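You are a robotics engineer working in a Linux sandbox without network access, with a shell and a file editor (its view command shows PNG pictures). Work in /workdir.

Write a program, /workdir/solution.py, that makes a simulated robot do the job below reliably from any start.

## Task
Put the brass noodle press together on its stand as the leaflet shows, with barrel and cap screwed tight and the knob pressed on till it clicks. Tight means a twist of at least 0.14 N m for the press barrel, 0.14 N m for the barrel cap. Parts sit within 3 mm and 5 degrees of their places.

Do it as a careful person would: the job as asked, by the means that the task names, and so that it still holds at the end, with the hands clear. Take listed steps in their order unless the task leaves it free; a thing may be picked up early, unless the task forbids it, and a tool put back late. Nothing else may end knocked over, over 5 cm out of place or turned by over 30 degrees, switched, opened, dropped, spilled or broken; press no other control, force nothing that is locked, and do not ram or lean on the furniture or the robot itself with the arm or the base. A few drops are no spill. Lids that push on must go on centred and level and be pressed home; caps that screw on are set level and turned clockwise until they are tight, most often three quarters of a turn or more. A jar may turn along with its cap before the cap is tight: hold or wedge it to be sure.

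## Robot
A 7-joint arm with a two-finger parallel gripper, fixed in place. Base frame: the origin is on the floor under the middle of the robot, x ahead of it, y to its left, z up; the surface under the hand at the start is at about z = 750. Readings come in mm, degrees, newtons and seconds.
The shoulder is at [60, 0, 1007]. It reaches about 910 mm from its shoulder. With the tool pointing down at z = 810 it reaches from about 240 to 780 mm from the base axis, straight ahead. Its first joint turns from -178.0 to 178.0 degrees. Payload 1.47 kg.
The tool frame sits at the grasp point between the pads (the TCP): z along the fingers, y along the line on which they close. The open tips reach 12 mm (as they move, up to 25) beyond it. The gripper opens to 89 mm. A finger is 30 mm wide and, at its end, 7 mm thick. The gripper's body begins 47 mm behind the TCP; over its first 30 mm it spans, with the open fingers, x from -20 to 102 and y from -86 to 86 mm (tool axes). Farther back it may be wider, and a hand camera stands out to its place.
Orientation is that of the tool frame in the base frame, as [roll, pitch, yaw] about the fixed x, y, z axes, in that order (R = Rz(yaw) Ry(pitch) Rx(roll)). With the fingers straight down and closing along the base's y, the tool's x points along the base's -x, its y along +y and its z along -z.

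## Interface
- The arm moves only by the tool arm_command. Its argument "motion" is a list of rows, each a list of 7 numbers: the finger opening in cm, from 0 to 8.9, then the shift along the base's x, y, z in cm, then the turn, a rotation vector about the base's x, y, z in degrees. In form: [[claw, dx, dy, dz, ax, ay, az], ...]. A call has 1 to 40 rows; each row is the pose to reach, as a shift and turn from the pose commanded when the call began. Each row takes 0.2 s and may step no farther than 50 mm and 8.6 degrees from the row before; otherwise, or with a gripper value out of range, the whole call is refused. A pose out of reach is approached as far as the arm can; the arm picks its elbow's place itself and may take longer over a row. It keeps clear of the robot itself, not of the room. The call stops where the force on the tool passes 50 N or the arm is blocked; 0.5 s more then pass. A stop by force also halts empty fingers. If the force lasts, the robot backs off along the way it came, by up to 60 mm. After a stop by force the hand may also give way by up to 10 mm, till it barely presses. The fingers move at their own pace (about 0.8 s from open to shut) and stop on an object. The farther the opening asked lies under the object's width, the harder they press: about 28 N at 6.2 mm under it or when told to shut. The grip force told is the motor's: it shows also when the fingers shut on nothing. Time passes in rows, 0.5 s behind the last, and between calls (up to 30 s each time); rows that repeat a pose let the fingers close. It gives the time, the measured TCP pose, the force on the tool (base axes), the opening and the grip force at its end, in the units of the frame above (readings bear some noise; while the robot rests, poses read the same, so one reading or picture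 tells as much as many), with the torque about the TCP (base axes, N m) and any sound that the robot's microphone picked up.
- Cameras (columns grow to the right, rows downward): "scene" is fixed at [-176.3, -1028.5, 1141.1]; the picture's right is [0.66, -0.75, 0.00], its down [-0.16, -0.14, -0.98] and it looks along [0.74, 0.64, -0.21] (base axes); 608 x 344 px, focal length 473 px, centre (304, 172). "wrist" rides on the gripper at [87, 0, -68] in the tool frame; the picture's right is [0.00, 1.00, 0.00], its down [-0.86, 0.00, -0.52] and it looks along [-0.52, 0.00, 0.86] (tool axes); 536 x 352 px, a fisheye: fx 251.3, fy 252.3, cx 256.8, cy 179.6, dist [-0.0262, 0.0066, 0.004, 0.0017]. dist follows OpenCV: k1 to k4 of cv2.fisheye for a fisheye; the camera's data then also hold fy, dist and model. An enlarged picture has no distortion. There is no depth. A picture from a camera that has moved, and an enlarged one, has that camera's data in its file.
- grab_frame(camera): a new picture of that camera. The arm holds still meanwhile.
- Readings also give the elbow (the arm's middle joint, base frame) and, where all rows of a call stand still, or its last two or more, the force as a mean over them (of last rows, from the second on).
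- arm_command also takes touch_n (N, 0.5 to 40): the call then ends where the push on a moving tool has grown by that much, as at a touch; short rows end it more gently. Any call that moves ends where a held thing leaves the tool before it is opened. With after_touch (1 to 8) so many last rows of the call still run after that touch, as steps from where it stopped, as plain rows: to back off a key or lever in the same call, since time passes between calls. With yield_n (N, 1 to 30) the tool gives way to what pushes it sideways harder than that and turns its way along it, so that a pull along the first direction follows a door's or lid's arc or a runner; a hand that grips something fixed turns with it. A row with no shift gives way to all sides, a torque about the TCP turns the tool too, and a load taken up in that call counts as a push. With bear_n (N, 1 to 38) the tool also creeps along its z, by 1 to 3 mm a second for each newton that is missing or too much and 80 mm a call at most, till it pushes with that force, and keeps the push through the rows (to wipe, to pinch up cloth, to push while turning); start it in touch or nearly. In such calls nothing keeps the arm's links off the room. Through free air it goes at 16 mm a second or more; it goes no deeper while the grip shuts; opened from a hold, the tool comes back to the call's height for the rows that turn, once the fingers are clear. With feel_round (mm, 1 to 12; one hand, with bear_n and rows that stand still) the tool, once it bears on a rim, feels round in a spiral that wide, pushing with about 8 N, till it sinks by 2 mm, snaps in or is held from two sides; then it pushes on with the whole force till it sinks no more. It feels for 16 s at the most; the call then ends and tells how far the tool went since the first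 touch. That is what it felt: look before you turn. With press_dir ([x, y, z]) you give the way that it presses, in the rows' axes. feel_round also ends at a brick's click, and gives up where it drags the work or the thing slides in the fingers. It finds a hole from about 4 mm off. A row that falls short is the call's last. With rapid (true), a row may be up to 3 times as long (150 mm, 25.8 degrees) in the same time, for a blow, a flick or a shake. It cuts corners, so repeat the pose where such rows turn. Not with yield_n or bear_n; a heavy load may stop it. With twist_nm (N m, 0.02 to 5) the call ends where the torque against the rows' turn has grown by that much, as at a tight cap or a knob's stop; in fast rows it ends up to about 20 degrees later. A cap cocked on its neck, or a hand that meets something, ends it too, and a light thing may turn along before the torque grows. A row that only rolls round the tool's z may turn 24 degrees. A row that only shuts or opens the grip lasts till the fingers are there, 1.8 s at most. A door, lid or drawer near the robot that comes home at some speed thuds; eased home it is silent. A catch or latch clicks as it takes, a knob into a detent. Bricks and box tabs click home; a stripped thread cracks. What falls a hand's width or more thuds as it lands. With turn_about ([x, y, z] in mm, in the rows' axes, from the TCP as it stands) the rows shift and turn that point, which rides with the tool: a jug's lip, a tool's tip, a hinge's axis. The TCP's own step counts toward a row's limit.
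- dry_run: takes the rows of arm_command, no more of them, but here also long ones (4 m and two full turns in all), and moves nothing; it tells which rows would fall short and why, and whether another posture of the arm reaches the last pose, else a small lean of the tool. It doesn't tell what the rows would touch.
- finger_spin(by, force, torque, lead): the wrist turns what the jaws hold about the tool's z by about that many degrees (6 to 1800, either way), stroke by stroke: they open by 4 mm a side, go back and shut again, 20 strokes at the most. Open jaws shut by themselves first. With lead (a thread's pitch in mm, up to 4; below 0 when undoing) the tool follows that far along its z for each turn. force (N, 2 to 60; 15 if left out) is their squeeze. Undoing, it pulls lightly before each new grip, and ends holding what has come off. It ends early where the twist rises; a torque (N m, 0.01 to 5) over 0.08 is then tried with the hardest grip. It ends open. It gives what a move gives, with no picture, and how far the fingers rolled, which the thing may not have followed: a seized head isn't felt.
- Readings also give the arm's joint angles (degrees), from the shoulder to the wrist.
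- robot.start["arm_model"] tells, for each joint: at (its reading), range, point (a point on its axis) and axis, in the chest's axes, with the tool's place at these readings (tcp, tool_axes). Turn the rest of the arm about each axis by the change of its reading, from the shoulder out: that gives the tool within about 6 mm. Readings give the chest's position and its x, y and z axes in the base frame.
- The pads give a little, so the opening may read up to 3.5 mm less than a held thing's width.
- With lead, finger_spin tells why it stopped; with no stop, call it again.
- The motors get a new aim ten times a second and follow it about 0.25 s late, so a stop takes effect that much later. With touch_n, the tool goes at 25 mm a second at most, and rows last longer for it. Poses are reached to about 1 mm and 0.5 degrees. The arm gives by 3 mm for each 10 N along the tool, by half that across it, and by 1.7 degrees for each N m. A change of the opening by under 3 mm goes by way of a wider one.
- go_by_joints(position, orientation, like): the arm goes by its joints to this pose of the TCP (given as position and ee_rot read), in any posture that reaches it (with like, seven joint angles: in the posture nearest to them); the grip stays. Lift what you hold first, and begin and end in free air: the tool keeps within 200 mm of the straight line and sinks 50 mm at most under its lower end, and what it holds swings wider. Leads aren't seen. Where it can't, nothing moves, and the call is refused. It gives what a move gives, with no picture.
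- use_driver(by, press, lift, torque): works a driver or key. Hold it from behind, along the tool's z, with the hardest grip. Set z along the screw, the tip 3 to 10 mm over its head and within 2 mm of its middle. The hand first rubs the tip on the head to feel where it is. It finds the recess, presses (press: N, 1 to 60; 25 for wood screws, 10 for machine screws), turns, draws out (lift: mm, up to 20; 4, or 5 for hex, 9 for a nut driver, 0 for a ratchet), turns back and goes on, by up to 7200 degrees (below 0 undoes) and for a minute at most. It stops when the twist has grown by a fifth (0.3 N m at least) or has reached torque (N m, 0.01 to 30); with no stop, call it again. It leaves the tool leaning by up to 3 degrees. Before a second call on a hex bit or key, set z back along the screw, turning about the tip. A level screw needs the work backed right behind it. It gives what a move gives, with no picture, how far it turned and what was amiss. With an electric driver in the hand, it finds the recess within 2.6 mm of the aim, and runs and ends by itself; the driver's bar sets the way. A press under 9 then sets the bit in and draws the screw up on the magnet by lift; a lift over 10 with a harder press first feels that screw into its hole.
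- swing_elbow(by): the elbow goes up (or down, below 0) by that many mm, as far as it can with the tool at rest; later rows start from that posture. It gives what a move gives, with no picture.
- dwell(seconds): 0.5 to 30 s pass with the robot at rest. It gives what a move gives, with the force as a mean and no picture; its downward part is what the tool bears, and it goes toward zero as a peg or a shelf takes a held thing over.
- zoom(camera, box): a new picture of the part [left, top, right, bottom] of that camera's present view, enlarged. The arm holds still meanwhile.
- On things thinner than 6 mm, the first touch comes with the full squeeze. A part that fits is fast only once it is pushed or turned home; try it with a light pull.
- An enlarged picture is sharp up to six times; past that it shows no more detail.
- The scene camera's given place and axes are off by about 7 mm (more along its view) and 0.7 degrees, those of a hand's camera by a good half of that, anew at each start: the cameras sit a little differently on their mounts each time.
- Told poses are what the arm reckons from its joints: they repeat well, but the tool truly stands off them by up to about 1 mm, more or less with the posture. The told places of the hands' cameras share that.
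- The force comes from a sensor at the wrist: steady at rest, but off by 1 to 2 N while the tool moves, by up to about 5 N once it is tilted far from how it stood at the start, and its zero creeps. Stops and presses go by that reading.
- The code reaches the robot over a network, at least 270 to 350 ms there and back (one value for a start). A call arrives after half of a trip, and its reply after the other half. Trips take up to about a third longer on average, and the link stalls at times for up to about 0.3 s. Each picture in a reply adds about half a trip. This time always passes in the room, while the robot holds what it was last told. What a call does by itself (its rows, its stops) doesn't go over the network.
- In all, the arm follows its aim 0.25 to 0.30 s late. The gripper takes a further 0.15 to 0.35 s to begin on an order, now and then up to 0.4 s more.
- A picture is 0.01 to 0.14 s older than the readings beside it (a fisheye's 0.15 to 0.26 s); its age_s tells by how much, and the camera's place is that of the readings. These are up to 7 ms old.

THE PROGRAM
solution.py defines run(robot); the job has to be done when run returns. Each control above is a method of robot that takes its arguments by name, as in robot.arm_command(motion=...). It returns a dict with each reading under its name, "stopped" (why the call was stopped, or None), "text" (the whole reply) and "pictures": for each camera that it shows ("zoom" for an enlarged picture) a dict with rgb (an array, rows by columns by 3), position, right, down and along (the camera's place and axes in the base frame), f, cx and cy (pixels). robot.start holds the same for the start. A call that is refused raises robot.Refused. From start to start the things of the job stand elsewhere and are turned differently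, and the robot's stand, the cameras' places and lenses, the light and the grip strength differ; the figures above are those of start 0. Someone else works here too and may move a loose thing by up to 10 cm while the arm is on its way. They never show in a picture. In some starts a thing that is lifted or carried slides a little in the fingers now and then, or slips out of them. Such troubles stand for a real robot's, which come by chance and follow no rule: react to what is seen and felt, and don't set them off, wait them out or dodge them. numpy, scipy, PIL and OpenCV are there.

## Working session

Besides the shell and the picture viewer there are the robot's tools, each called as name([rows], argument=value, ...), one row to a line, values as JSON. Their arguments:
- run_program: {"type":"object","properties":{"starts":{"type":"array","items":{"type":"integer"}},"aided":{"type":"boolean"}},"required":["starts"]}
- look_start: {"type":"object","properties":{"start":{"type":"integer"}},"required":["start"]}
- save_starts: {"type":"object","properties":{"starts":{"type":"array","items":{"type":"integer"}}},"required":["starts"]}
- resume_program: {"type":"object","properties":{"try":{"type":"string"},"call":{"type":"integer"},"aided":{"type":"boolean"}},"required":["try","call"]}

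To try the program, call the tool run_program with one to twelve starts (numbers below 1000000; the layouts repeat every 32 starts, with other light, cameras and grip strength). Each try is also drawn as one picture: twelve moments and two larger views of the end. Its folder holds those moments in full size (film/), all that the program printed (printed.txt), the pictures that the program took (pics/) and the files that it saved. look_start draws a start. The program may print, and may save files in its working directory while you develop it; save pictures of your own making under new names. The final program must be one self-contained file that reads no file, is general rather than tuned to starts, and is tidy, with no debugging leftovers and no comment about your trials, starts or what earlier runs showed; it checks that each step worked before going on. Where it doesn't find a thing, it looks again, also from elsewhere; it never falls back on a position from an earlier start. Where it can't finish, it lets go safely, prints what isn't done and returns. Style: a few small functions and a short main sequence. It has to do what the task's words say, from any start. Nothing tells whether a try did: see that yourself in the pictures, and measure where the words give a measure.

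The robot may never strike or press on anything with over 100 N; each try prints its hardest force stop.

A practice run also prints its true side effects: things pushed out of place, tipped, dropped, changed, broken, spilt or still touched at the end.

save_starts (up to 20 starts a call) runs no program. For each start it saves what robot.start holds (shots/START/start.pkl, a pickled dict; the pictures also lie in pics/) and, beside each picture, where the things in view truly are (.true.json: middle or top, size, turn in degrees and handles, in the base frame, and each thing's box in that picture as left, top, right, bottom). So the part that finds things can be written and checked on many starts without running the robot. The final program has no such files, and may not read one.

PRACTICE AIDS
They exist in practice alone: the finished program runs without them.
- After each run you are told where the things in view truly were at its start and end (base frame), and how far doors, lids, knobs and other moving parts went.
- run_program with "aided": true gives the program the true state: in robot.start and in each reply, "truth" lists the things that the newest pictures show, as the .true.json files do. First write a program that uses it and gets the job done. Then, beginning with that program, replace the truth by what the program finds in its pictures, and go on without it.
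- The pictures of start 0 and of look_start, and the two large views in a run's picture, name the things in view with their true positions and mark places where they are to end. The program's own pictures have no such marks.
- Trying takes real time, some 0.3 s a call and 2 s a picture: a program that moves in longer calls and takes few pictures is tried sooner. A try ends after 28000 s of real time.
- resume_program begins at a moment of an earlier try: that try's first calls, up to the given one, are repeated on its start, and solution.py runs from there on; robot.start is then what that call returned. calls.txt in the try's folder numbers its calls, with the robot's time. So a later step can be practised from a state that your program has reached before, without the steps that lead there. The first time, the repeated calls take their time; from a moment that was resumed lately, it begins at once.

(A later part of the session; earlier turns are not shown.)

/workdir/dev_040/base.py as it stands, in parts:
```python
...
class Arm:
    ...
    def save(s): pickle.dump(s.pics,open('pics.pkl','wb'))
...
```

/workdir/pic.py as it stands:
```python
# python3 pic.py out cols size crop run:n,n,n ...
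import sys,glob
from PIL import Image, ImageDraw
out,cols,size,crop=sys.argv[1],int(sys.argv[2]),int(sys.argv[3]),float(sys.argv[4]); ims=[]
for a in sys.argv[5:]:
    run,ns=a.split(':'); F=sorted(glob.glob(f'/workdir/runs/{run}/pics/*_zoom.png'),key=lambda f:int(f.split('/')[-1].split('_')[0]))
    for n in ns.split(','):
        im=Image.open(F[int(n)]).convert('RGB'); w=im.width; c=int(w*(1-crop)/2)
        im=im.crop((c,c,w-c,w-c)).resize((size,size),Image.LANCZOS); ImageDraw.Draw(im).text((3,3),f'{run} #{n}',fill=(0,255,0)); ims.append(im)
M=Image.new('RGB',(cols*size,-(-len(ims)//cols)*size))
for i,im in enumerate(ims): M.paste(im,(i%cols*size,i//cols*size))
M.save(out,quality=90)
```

View /workdir/chk_die_041.jpg

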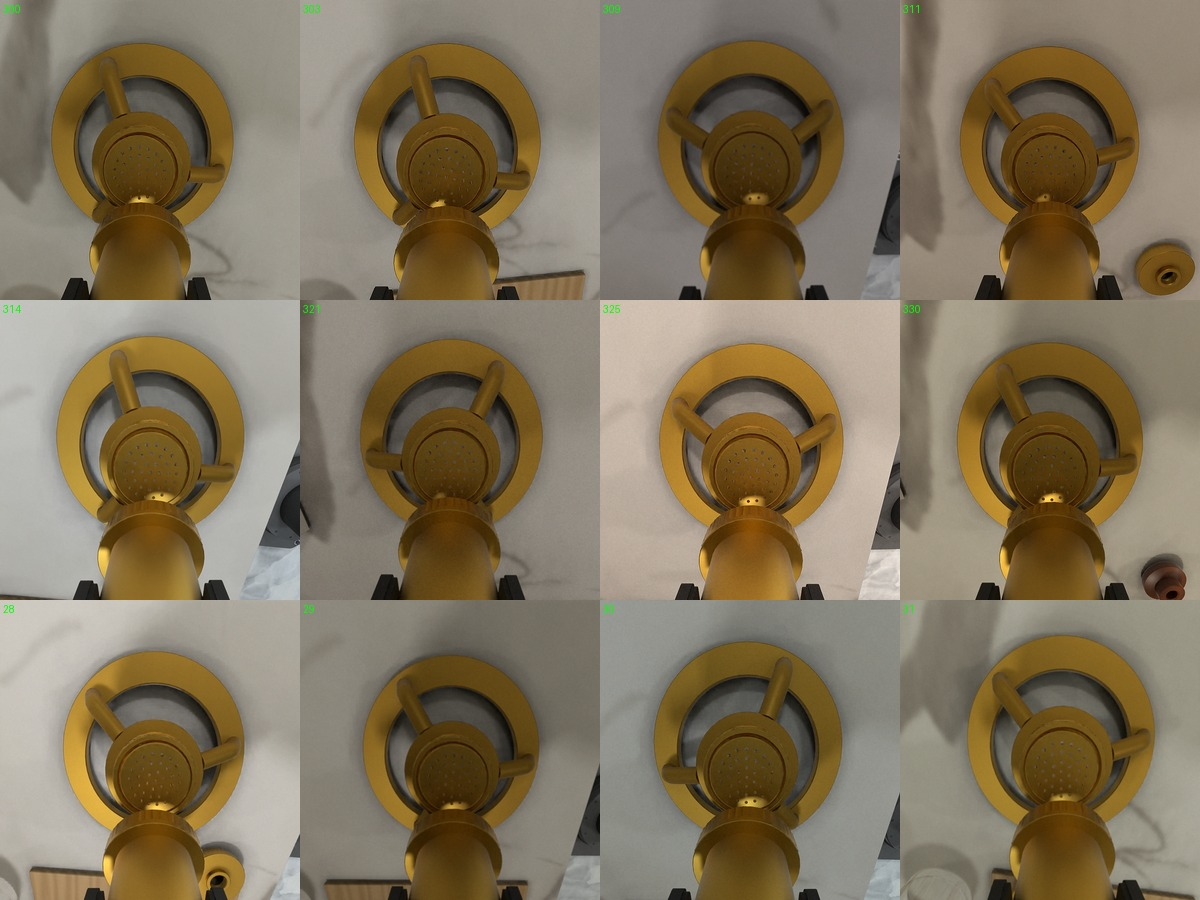

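View /workdir/chk_end_041.jpg

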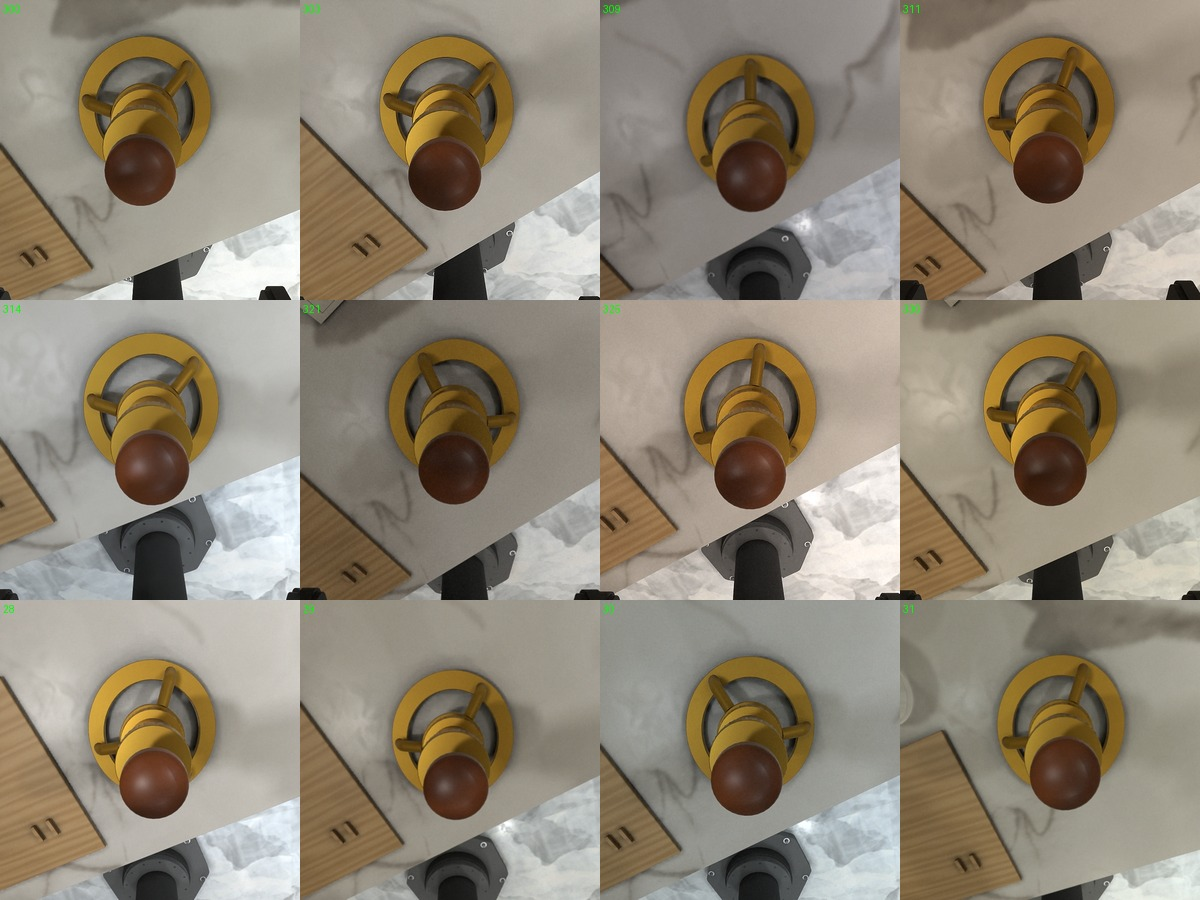

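run_program(starts=[419,429,430,432,433,434,435,436,438,440,441,443])

```text
start 419: the program ran to its end; ended at 1167 s after 375 calls; force stops 0; side effects: none; picture: runs/042_start419/film.png
truly, at the start (base frame, mm): press stand middle [662.0, -394.0, 780.0], turned -121.0 degrees; noodle die middle [603.0, -140.0, 769.0], turned -90.0 degrees; plunger middle [563.0, 82.0, 817.0], turned -6.0 degrees; press barrel middle [578.0, -227.0, 802.0], turned 178.0 degrees; barrel cap middle [645.0, -39.0, 769.0], turned -66.0 degrees; wooden knob middle [571.0, -47.0, 775.0], turned -171.0 degrees; press board middle [658.0, -40.0, 758.0], turned -90.0 degrees
truly, at the end (base frame, mm): press stand middle [606.0, -360.0, 780.0], turned -122.0 degrees; plunger middle [607.0, -360.0, 872.0], turned -55.0 degrees; press barrel middle [606.0, -360.0, 845.0], turned 175.0 degrees; barrel cap middle [606.0, -360.0, 892.0], turned -127.0 degrees; wooden knob middle [607.0, -360.0, 935.0], turned -144.0 degrees; tumbler middle [830.0, -155.0, 796.0], turned -90.0 degrees; press board middle [658.0, -40.0, 758.0], turned -90.0 degrees
Setback: the knob slipped out of the fingers.
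The press is put together.

start 429: the program ran to its end; ended at 961 s after 304 calls; force stops 0; side effects: none; picture: runs/042_start429/film.png
truly, at the start (base frame, mm): press stand middle [520.0, -313.0, 780.0], turned 37.0 degrees; noodle die middle [499.0, -92.0, 769.0], turned -88.0 degrees; plunger middle [638.0, -237.0, 763.0], turned 35.0 degrees; press barrel middle [732.0, -223.0, 797.0], turned -37.0 degrees; barrel cap middle [488.0, -10.0, 769.0], turned -82.0 degrees; wooden knob middle [560.0, 237.0, 767.0], turned -145.0 degrees; press board middle [551.0, 10.0, 758.0], turned -88.0 degrees; tumbler middle [730.0, -105.0, 796.0], turned -90.0 degrees; teaspoon middle [695.0, 30.0, 757.0], turned -84.0 degrees; mug middle [865.0, -125.0, 797.0], turned 110.0 degrees
truly, at the end (base frame, mm): press stand middle [520.0, -313.0, 780.0], turned 35.0 degrees; press barrel middle [520.0, -313.0, 845.0], turned 148.0 degrees; barrel cap middle [520.0, -313.0, 892.0], turned -104.0 degrees; wooden knob middle [520.0, -313.0, 935.0], turned -134.0 degrees; leaflet middle [832.0, -502.0, 883.0], turned -85.0 degrees; tumbler middle [730.0, -105.0, 796.0], turned -90.0 degrees
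The press is put together.

start 430: the program ran to its end; ended at 723 s after 224 calls; force stops 0; side effects: none; picture: runs/042_start430/film.png
truly, at the start (base frame, mm): press stand middle [568.0, -336.0, 780.0], turned -108.0 degrees; noodle die middle [445.0, -86.0, 769.0], turned -88.0 degrees; plunger middle [547.0, -32.0, 817.0], turned 115.0 degrees; press barrel middle [576.0, -154.0, 804.0], turned -7.0 degrees; barrel cap middle [475.0, 193.0, 766.0], turned 33.0 degrees; wooden knob middle [451.0, -187.0, 767.0], turned -84.0 degrees; press board middle [496.0, 16.0, 758.0], turned -88.0 degrees; teaspoon middle [645.0, 30.0, 757.0], turned -84.0 degrees; tumbler middle [680.0, -105.0, 796.0], turned -90.0 degrees
truly, at the end (base frame, mm): press stand middle [568.0, -336.0, 780.0], turned -109.0 degrees; plunger middle [569.0, -336.0, 872.0], turned 82.0 degrees; press barrel middle [568.0, -336.0, 845.0], turned -26.0 degrees; barrel cap middle [568.0, -336.0, 892.0], turned 31.0 degrees; wooden knob middle [569.0, -336.0, 935.0], turned -86.0 degrees; leaflet middle [797.0, -498.0, 883.0], turned -89.0 degrees; tumbler middle [680.0, -105.0, 796.0], turned -90.0 degrees; mug middle [815.0, -125.0, 797.0], turned 110.0 degrees
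The press is put together.

start 432: the program ran to its end; ended at 1425 s after 485 calls; force stops 0; side effects: none; picture: runs/042_start432/film.png
truly, at the start (base frame, mm): press stand middle [669.0, -286.0, 780.0], turned 75.0 degrees; noodle die middle [584.0, -33.0, 769.0], turned -89.0 degrees; plunger middle [583.0, 99.0, 817.0], turned -154.0 degrees; press barrel middle [715.0, -73.0, 805.0], turned 62.0 degrees; barrel cap middle [596.0, 240.0, 767.0], turned 89.0 degrees; wooden knob middle [686.0, 190.0, 775.0], turned -173.0 degrees
truly, at the end (base frame, mm): press stand middle [650.0, -281.0, 780.0], turned 76.0 degrees; plunger middle [651.0, -282.0, 872.0], turned 173.0 degrees; press barrel middle [650.0, -281.0, 845.0], turned -133.0 degrees; barrel cap middle [650.0, -281.0, 892.0], turned 6.0 degrees; wooden knob middle [651.0, -282.0, 935.0], turned 86.0 degrees; leaflet middle [921.0, -459.0, 883.0], turned -96.0 degrees; tumbler middle [830.0, -55.0, 796.0], turned -90.0 degrees
Setback: the barrel slipped out of the fingers.
Setback: the barrel slipped out of the fingers.
Setback: the plunger slipped out of the fingers.
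The press is put together.

start 433: the program ran to its end; ended at 732 s after 227 calls; force stops 0; side effects: none; picture: runs/042_start433/film.png
truly, at the start (base frame, mm): press stand middle [552.0, -290.0, 780.0], turned 86.0 degrees; noodle die middle [482.0, -57.0, 769.0], turned -91.0 degrees; plunger middle [558.0, 16.0, 817.0], turned 75.0 degrees; press barrel middle [578.0, -70.0, 805.0], turned -176.0 degrees; barrel cap middle [468.0, 97.0, 769.0], turned -114.0 degrees; wooden knob middle [599.0, 118.0, 775.0], turned 96.0 degrees; press board middle [539.0, 42.0, 758.0], turned -91.0 degrees
truly, at the end (base frame, mm): press stand middle [552.0, -290.0, 780.0], turned 86.0 degrees; plunger middle [552.0, -290.0, 872.0], turned 45.0 degrees; press barrel middle [552.0, -290.0, 845.0], turned 168.0 degrees; barrel cap middle [552.0, -290.0, 892.0], turned -157.0 degrees; wooden knob middle [552.0, -290.0, 935.0], turned -129.0 degrees; leaflet middle [835.0, -453.0, 883.0], turned -84.0 degrees; tumbler middle [730.0, -55.0, 796.0], turned -90.0 degrees
The press is put together.

start 434: the program ran to its end; ended at 1262 s after 423 calls; force stops 0; side effects: none; picture: runs/042_start434/film.png
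truly, at the start (base frame, mm): press stand middle [619.0, -447.0, 780.0], turned -112.0 degrees; noodle die middle [480.0, -192.0, 769.0], turned -93.0 degrees; plunger middle [621.0, -329.0, 769.0], turned 8.0 degrees; press barrel middle [457.0, -280.0, 802.0], turned 11.0 degrees; barrel cap middle [544.0, -273.0, 766.0], turned -109.0 degrees; wooden knob middle [588.0, -8.0, 775.0], turned -175.0 degrees; press board middle [539.0, -94.0, 758.0], turned -93.0 degrees; tumbler middle [730.0, -205.0, 796.0], turned -90.0 degrees
truly, at the end (base frame, mm): press stand middle [568.0, -411.0, 780.0], turned -115.0 degrees; plunger middle [569.0, -412.0, 872.0], turned 68.0 degrees; press barrel middle [568.0, -411.0, 845.0], turned 0.0 degrees; barrel cap middle [568.0, -411.0, 892.0], turned 161.0 degrees; wooden knob middle [569.0, -412.0, 935.0], turned 139.0 degrees; tumbler middle [730.0, -205.0, 796.0], turned -90.0 degrees; press board middle [538.0, -91.0, 758.0], turned -93.0 degrees; leaflet middle [870.0, -603.0, 883.0], turned -88.0 degrees
Setback: the cap slipped out of the fingers.
Setback: the knob is not where it was.
The press is put together.

start 435: the program ran to its end; ended at 843 s after 266 calls; force stops 0; side effects: none; picture: runs/042_start435/film.png
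truly, at the start (base frame, mm): press stand middle [504.0, -435.0, 780.0], turned -176.0 degrees; noodle die middle [448.0, -209.0, 769.0], turned -89.0 degrees; plunger middle [433.0, 134.0, 809.0], turned 124.0 degrees; press barrel middle [523.0, -182.0, 805.0], turned 107.0 degrees; barrel cap middle [406.0, -47.0, 769.0], turned -31.0 degrees; wooden knob middle [451.0, -342.0, 767.0], turned -134.0 degrees; press board middle [501.0, -108.0, 758.0], turned -89.0 degrees
truly, at the end (base frame, mm): press stand middle [504.0, -435.0, 780.0], turned -176.0 degrees; plunger middle [504.0, -435.0, 872.0], turned 65.0 degrees; press barrel middle [504.0, -435.0, 845.0], turned 78.0 degrees; barrel cap middle [504.0, -435.0, 892.0], turned -60.0 degrees; wooden knob middle [504.0, -435.0, 935.0], turned -74.0 degrees; tumbler middle [680.0, -205.0, 796.0], turned -90.0 degrees; leaflet middle [801.0, -613.0, 883.0], turned -86.0 degrees; bread crumb middle [760.0, -350.0, 752.0], turned -90.0 degrees
The press is put together.

start 436: the program ran to its end; ended at 945 s after 298 calls; force stops 0; side effects: none; picture: runs/042_start436/film.png
truly, at the start (base frame, mm): press stand middle [569.0, -239.0, 780.0], turned 149.0 degrees; noodle die middle [553.0, -40.0, 769.0], turned -90.0 degrees; plunger middle [712.0, -188.0, 763.0], turned 150.0 degrees; press barrel middle [473.0, -61.0, 803.0], turned -85.0 degrees; barrel cap middle [622.0, 234.0, 767.0], turned 147.0 degrees; wooden knob middle [519.0, 82.0, 775.0], turned 9.0 degrees; press board middle [608.0, 60.0, 758.0], turned -90.0 degrees
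truly, at the end (base frame, mm): press stand middle [575.0, -240.0, 780.0], turned 148.0 degrees; plunger middle [576.0, -240.0, 872.0], turned -133.0 degrees; press barrel middle [575.0, -240.0, 845.0], turned -97.0 degrees; barrel cap middle [575.0, -240.0, 892.0], turned 151.0 degrees; wooden knob middle [576.0, -240.0, 935.0], turned -30.0 degrees; tumbler middle [780.0, -55.0, 796.0], turned -90.0 degrees; leaflet middle [891.0, -450.0, 883.0], turned -89.0 degrees; press board middle [608.0, 60.0, 758.0], turned -90.0 degrees
Setback: the fingers did not close on the die.
The press is put together.

start 438: the program ran to its end; ended at 731 s after 228 calls; force stops 0; side effects: none; picture: runs/042_start438/film.png
truly, at the start (base frame, mm): press stand middle [501.0, -268.0, 780.0], turned -88.0 degrees; noodle die middle [503.0, -40.0, 769.0], turned -90.0 degrees; plunger middle [642.0, -171.0, 809.0], turned 24.0 degrees; press barrel middle [466.0, 176.0, 805.0], turned -178.0 degrees; barrel cap middle [460.0, 58.0, 769.0], turned 38.0 degrees; wooden knob middle [542.0, 200.0, 775.0], turned 76.0 degrees
truly, at the end (base frame, mm): press stand middle [501.0, -268.0, 780.0], turned -91.0 degrees; press barrel middle [501.0, -268.0, 845.0], turned 117.0 degrees; barrel cap middle [501.0, -268.0, 892.0], turned -8.0 degrees; wooden knob middle [501.0, -269.0, 935.0], turned 14.0 degrees; tumbler middle [730.0, -55.0, 796.0], turned -90.0 degrees; leaflet middle [850.0, -457.0, 883.0], turned -94.0 degrees
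The press is put together.

start 440: the program ran to its end; ended at 730 s after 225 calls; force stops 0; side effects: none; picture: runs/042_start440/film.png
truly, at the start (base frame, mm): press stand middle [586.0, -368.0, 780.0], turned -5.0 degrees; noodle die middle [503.0, -140.0, 769.0], turned -90.0 degrees; plunger middle [604.0, 26.0, 817.0], turned -42.0 degrees; press barrel middle [593.0, -188.0, 805.0], turned -22.0 degrees; barrel cap middle [440.0, 26.0, 769.0], turned -34.0 degrees; wooden knob middle [521.0, 118.0, 775.0], turned 95.0 degrees
truly, at the end (base frame, mm): press stand middle [586.0, -368.0, 780.0], turned -5.0 degrees; plunger middle [586.0, -368.0, 872.0], turned -78.0 degrees; press barrel middle [586.0, -368.0, 845.0], turned -41.0 degrees; barrel cap middle [586.0, -368.0, 892.0], turned -64.0 degrees; wooden knob middle [586.0, -368.0, 935.0], turned 14.0 degrees; tumbler middle [730.0, -155.0, 796.0], turned -90.0 degrees; leaflet middle [874.0, -559.0, 883.0], turned -92.0 degrees; press board middle [558.0, -40.0, 758.0], turned -90.0 degrees; mug middle [865.0, -175.0, 797.0], turned 110.0 degrees
The press is put together.

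start 441: the program ran to its end; ended at 833 s after 275 calls; force stops 0; side effects: none; picture: runs/042_start441/film.png
truly, at the start (base frame, mm): press stand middle [626.0, -327.0, 780.0], turned 86.0 degrees; noodle die middle [495.0, -122.0, 769.0], turned -91.0 degrees; plunger middle [628.0, 22.0, 817.0], turned -177.0 degrees; press barrel middle [621.0, -70.0, 805.0], turned 87.0 degrees; barrel cap middle [469.0, 58.0, 769.0], turned -128.0 degrees; wooden knob middle [480.0, -228.0, 767.0], turned -26.0 degrees; press board middle [553.0, -23.0, 758.0], turned -91.0 degrees; tumbler middle [730.0, -155.0, 796.0], turned -90.0 degrees
truly, at the end (base frame, mm): press stand middle [626.0, -327.0, 780.0], turned 85.0 degrees; plunger middle [627.0, -327.0, 872.0], turned 148.0 degrees; press barrel middle [626.0, -327.0, 845.0], turned 131.0 degrees; barrel cap middle [626.0, -327.0, 892.0], turned -166.0 degrees; wooden knob middle [627.0, -327.0, 935.0], turned -26.0 degrees; tumbler middle [730.0, -155.0, 796.0], turned -90.0 degrees; bread crumb middle [798.0, -303.0, 752.0], turned 60.0 degrees; bread crumb middle [810.0, -300.0, 752.0], turned -90.0 degrees; bread crumb middle [814.0, -313.0, 752.0], turned -40.0 degrees; bread crumb middle [817.0, -289.0, 752.0], turned 10.0 degrees; leaflet middle [847.0, -554.0, 883.0], turned -85.0 degrees; mug middle [865.0, -175.0, 797.0], turned 110.0 degrees; teaspoon middle [695.0, -20.0, 757.0], turned -84.0 degrees; press board middle [553.0, -23.0, 758.0], turned -91.0 degrees
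Setback: the cap is not where it was.
The press is put together.

start 443: the program ran to its end; ended at 816 s after 245 calls; force stops 0; side effects: none; picture: runs/042_start443/film.png
truly, at the start (base frame, mm): press stand middle [564.0, -252.0, 780.0], turned -134.0 degrees; noodle die middle [446.0, -37.0, 769.0], turned -86.0 degrees; plunger middle [402.0, -196.0, 763.0], turned 149.0 degrees; press barrel middle [572.0, -69.0, 805.0], turned -144.0 degrees; barrel cap middle [430.0, 115.0, 769.0], turned 92.0 degrees; wooden knob middle [507.0, 217.0, 775.0], turned -50.0 degrees; press board middle [494.0, 67.0, 758.0], turned -86.0 degrees; tumbler middle [680.0, -55.0, 796.0], turned -90.0 degrees; teaspoon middle [645.0, 80.0, 757.0], turned -84.0 degrees
truly, at the end (base frame, mm): press stand middle [564.0, -252.0, 780.0], turned -135.0 degrees; plunger middle [564.0, -253.0, 872.0], turned 56.0 degrees; press barrel middle [564.0, -252.0, 845.0], turned -96.0 degrees; barrel cap middle [564.0, -252.0, 892.0], turned 51.0 degrees; wooden knob middle [564.0, -253.0, 935.0], turned -76.0 degrees; leaflet middle [790.0, -450.0, 883.0], turned -91.0 degrees; tumbler middle [680.0, -55.0, 796.0], turned -90.0 degrees; mug middle [815.0, -75.0, 797.0], turned 110.0 degrees
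The press is put together.
```

```bash
cd /workdir && python3 - <<'E'
import glob
from PIL import Image, ImageDraw
S=[419,429,430,432,433,434,435,436,438,440,441,443]
size=220
M=Image.new('RGB',(6*size,4*size))
for i,s in enumerate(S):
    d=f'runs/042_start{s}'
    calls=[l.split() for l in open(d+'/calls.txt')]
    spins=[int(c[0]) for c in calls if c[3]=='finger_spin']
    F=sorted(glob.glob(d+'/pics/*_zoom.png'),key=lambda f:int(f.split('/')[-1].split('_')[0]))
    Z=[int(c[0]) for c in calls if c[3]=='zoom']
    k=sum(z<spins[0] for z in Z)
    for r,f in ((0,F[k-5]),(2,F[-2])):
        im=Image.open(f).convert('RGB').resize((size,size),Image.LANCZOS)
        ImageDraw.Draw(im).text((3,3),str(s),fill=(0,255,0))
        M.paste(im,(i%6*size,(i//6+r)*size))
M.save('chk_042.jpg',quality=93)
E
python3 pic.py chk_436.jpg 5 260 1 042_start436:14,15,16,17,22,32,33,34,35,36
grep -c slipped runs/04[12]_start*/printed.txt | grep -v ':0'; cat runs/04[12]_start*/printed.txt | sort | uniq -c; md5sum solution.py
```

```text
runs/041_start29/printed.txt:3
runs/041_start30/printed.txt:1
runs/041_start309/printed.txt:1
runs/041_start314/printed.txt:5
runs/041_start330/printed.txt:1
runs/042_start419/printed.txt:1
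runs/042_start432/printed.txt:3
runs/042_start434/printed.txt:1
      4 Setback: the barrel slipped out of the fingers.
      1 Setback: the cap is not where it was.
      2 Setback: the cap slipped out of the fingers.
      2 Setback: the die slipped out of the fingers.
      1 Setback: the fingers did not close on the die.
      1 Setback: the knob is not where it was.
      4 Setback: the knob slipped out of the fingers.
      1 Setback: the knob was not found.
      4 Setback: the plunger slipped out of the fingers.
     24 The press is put together.
354b6308dc353d0545a0731df2ba19cb  solution.py
```

View /workdir/chk_042.jpg

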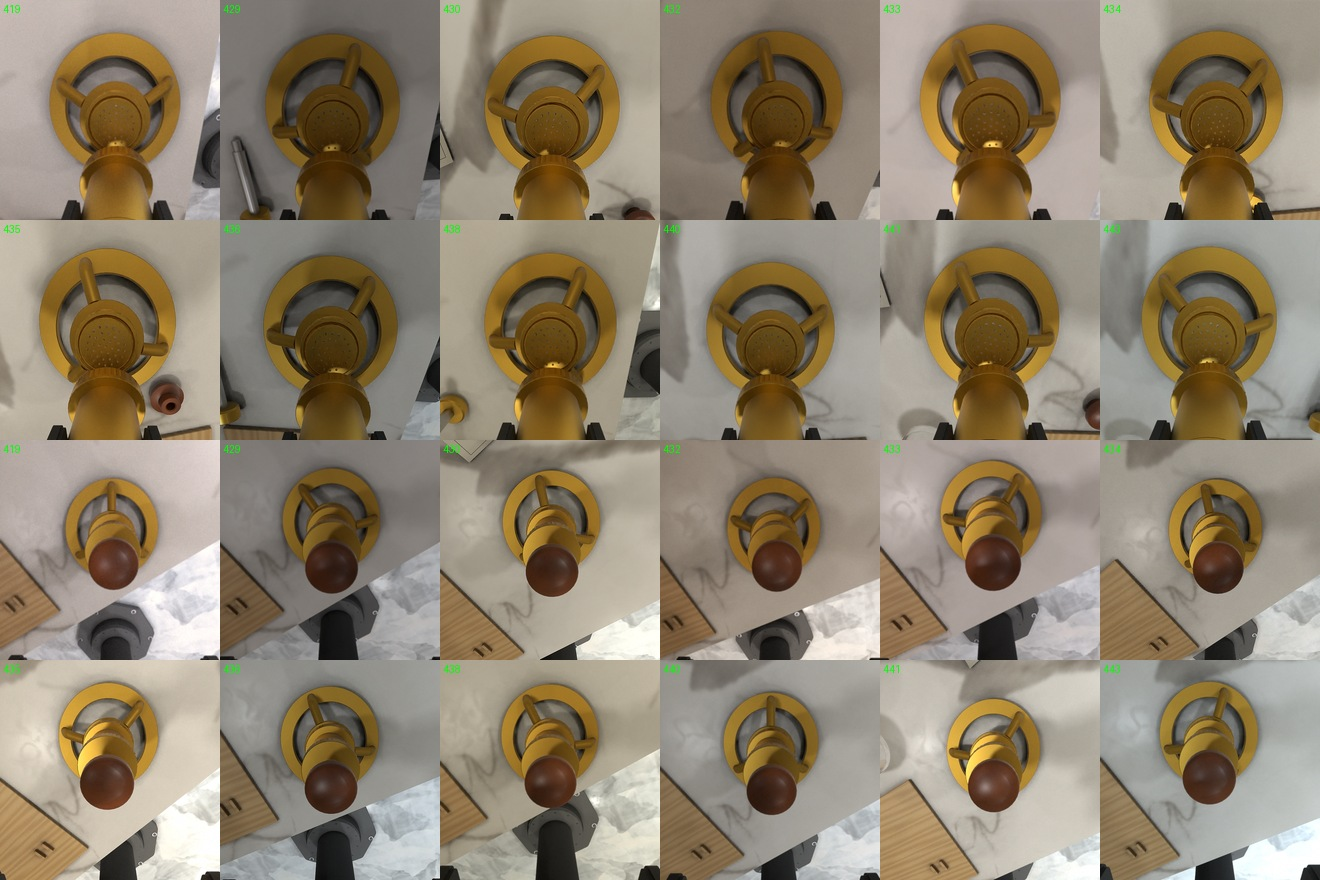

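View /workdir/chk_436.jpg

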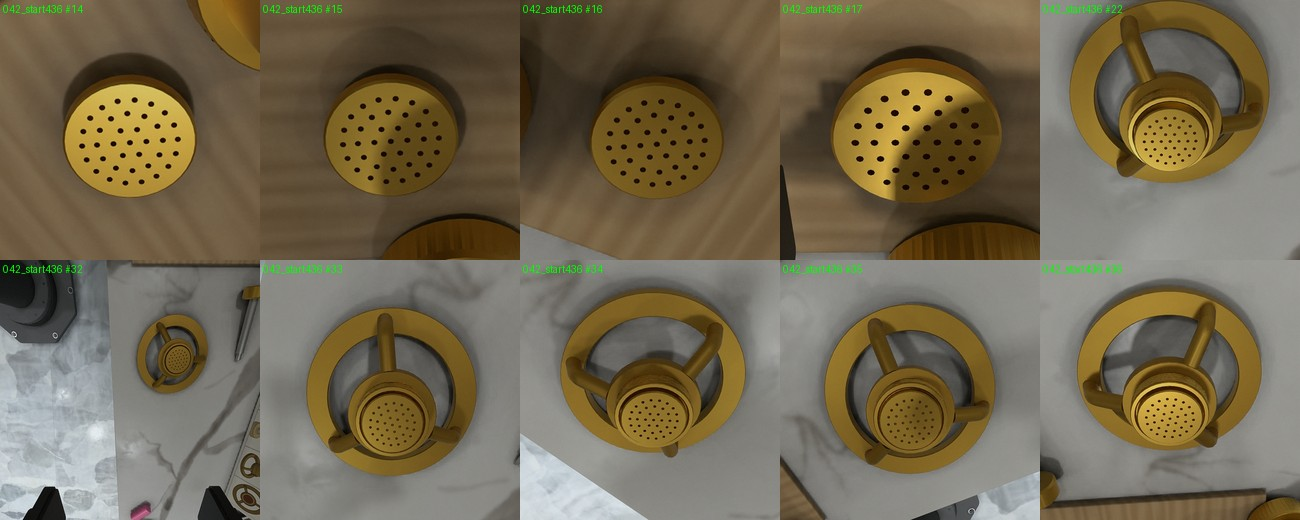

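View /workdir/runs/042_start436/film.png

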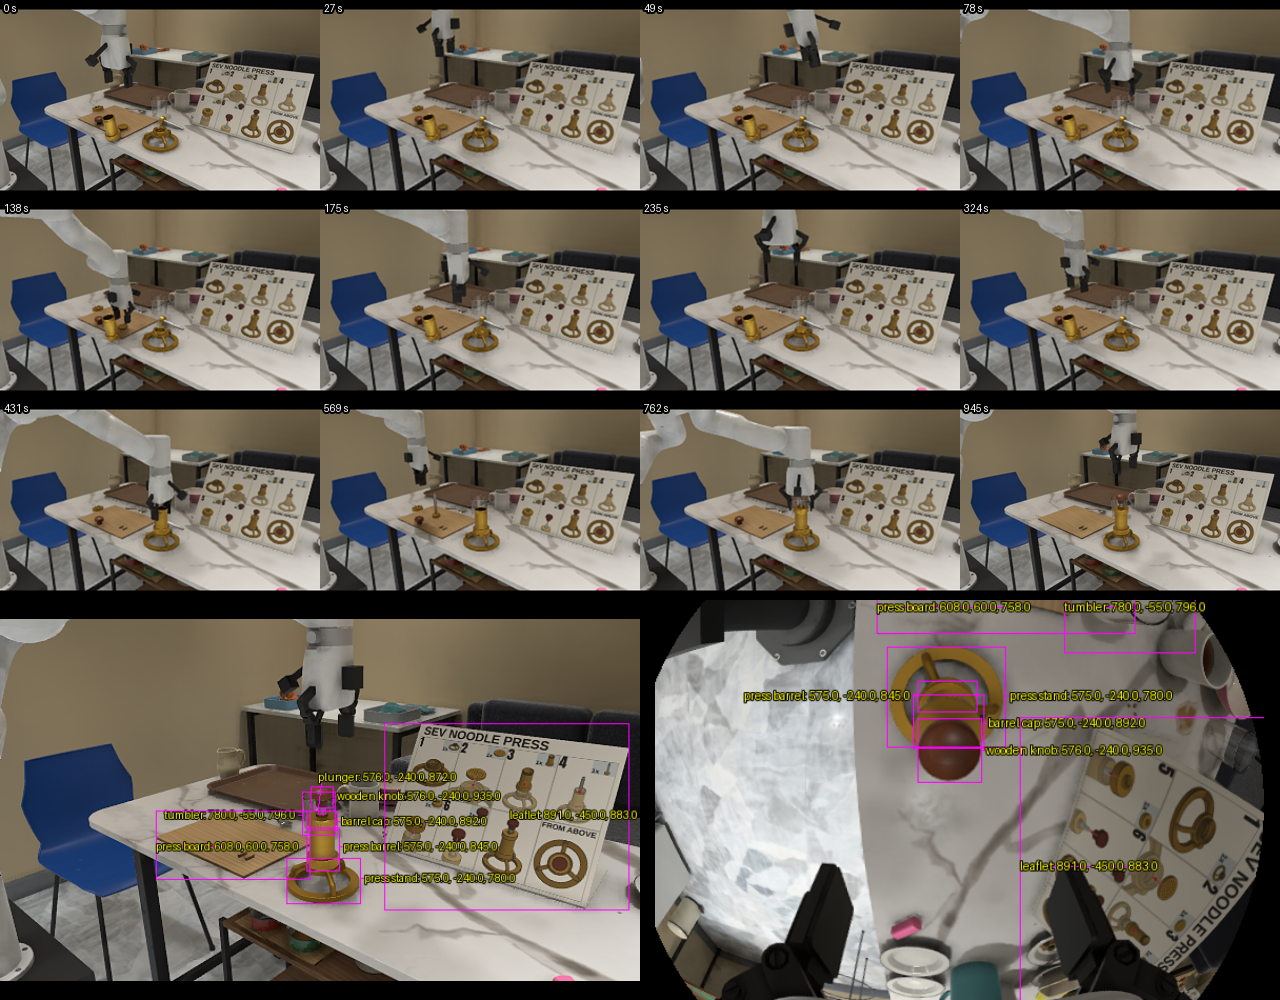

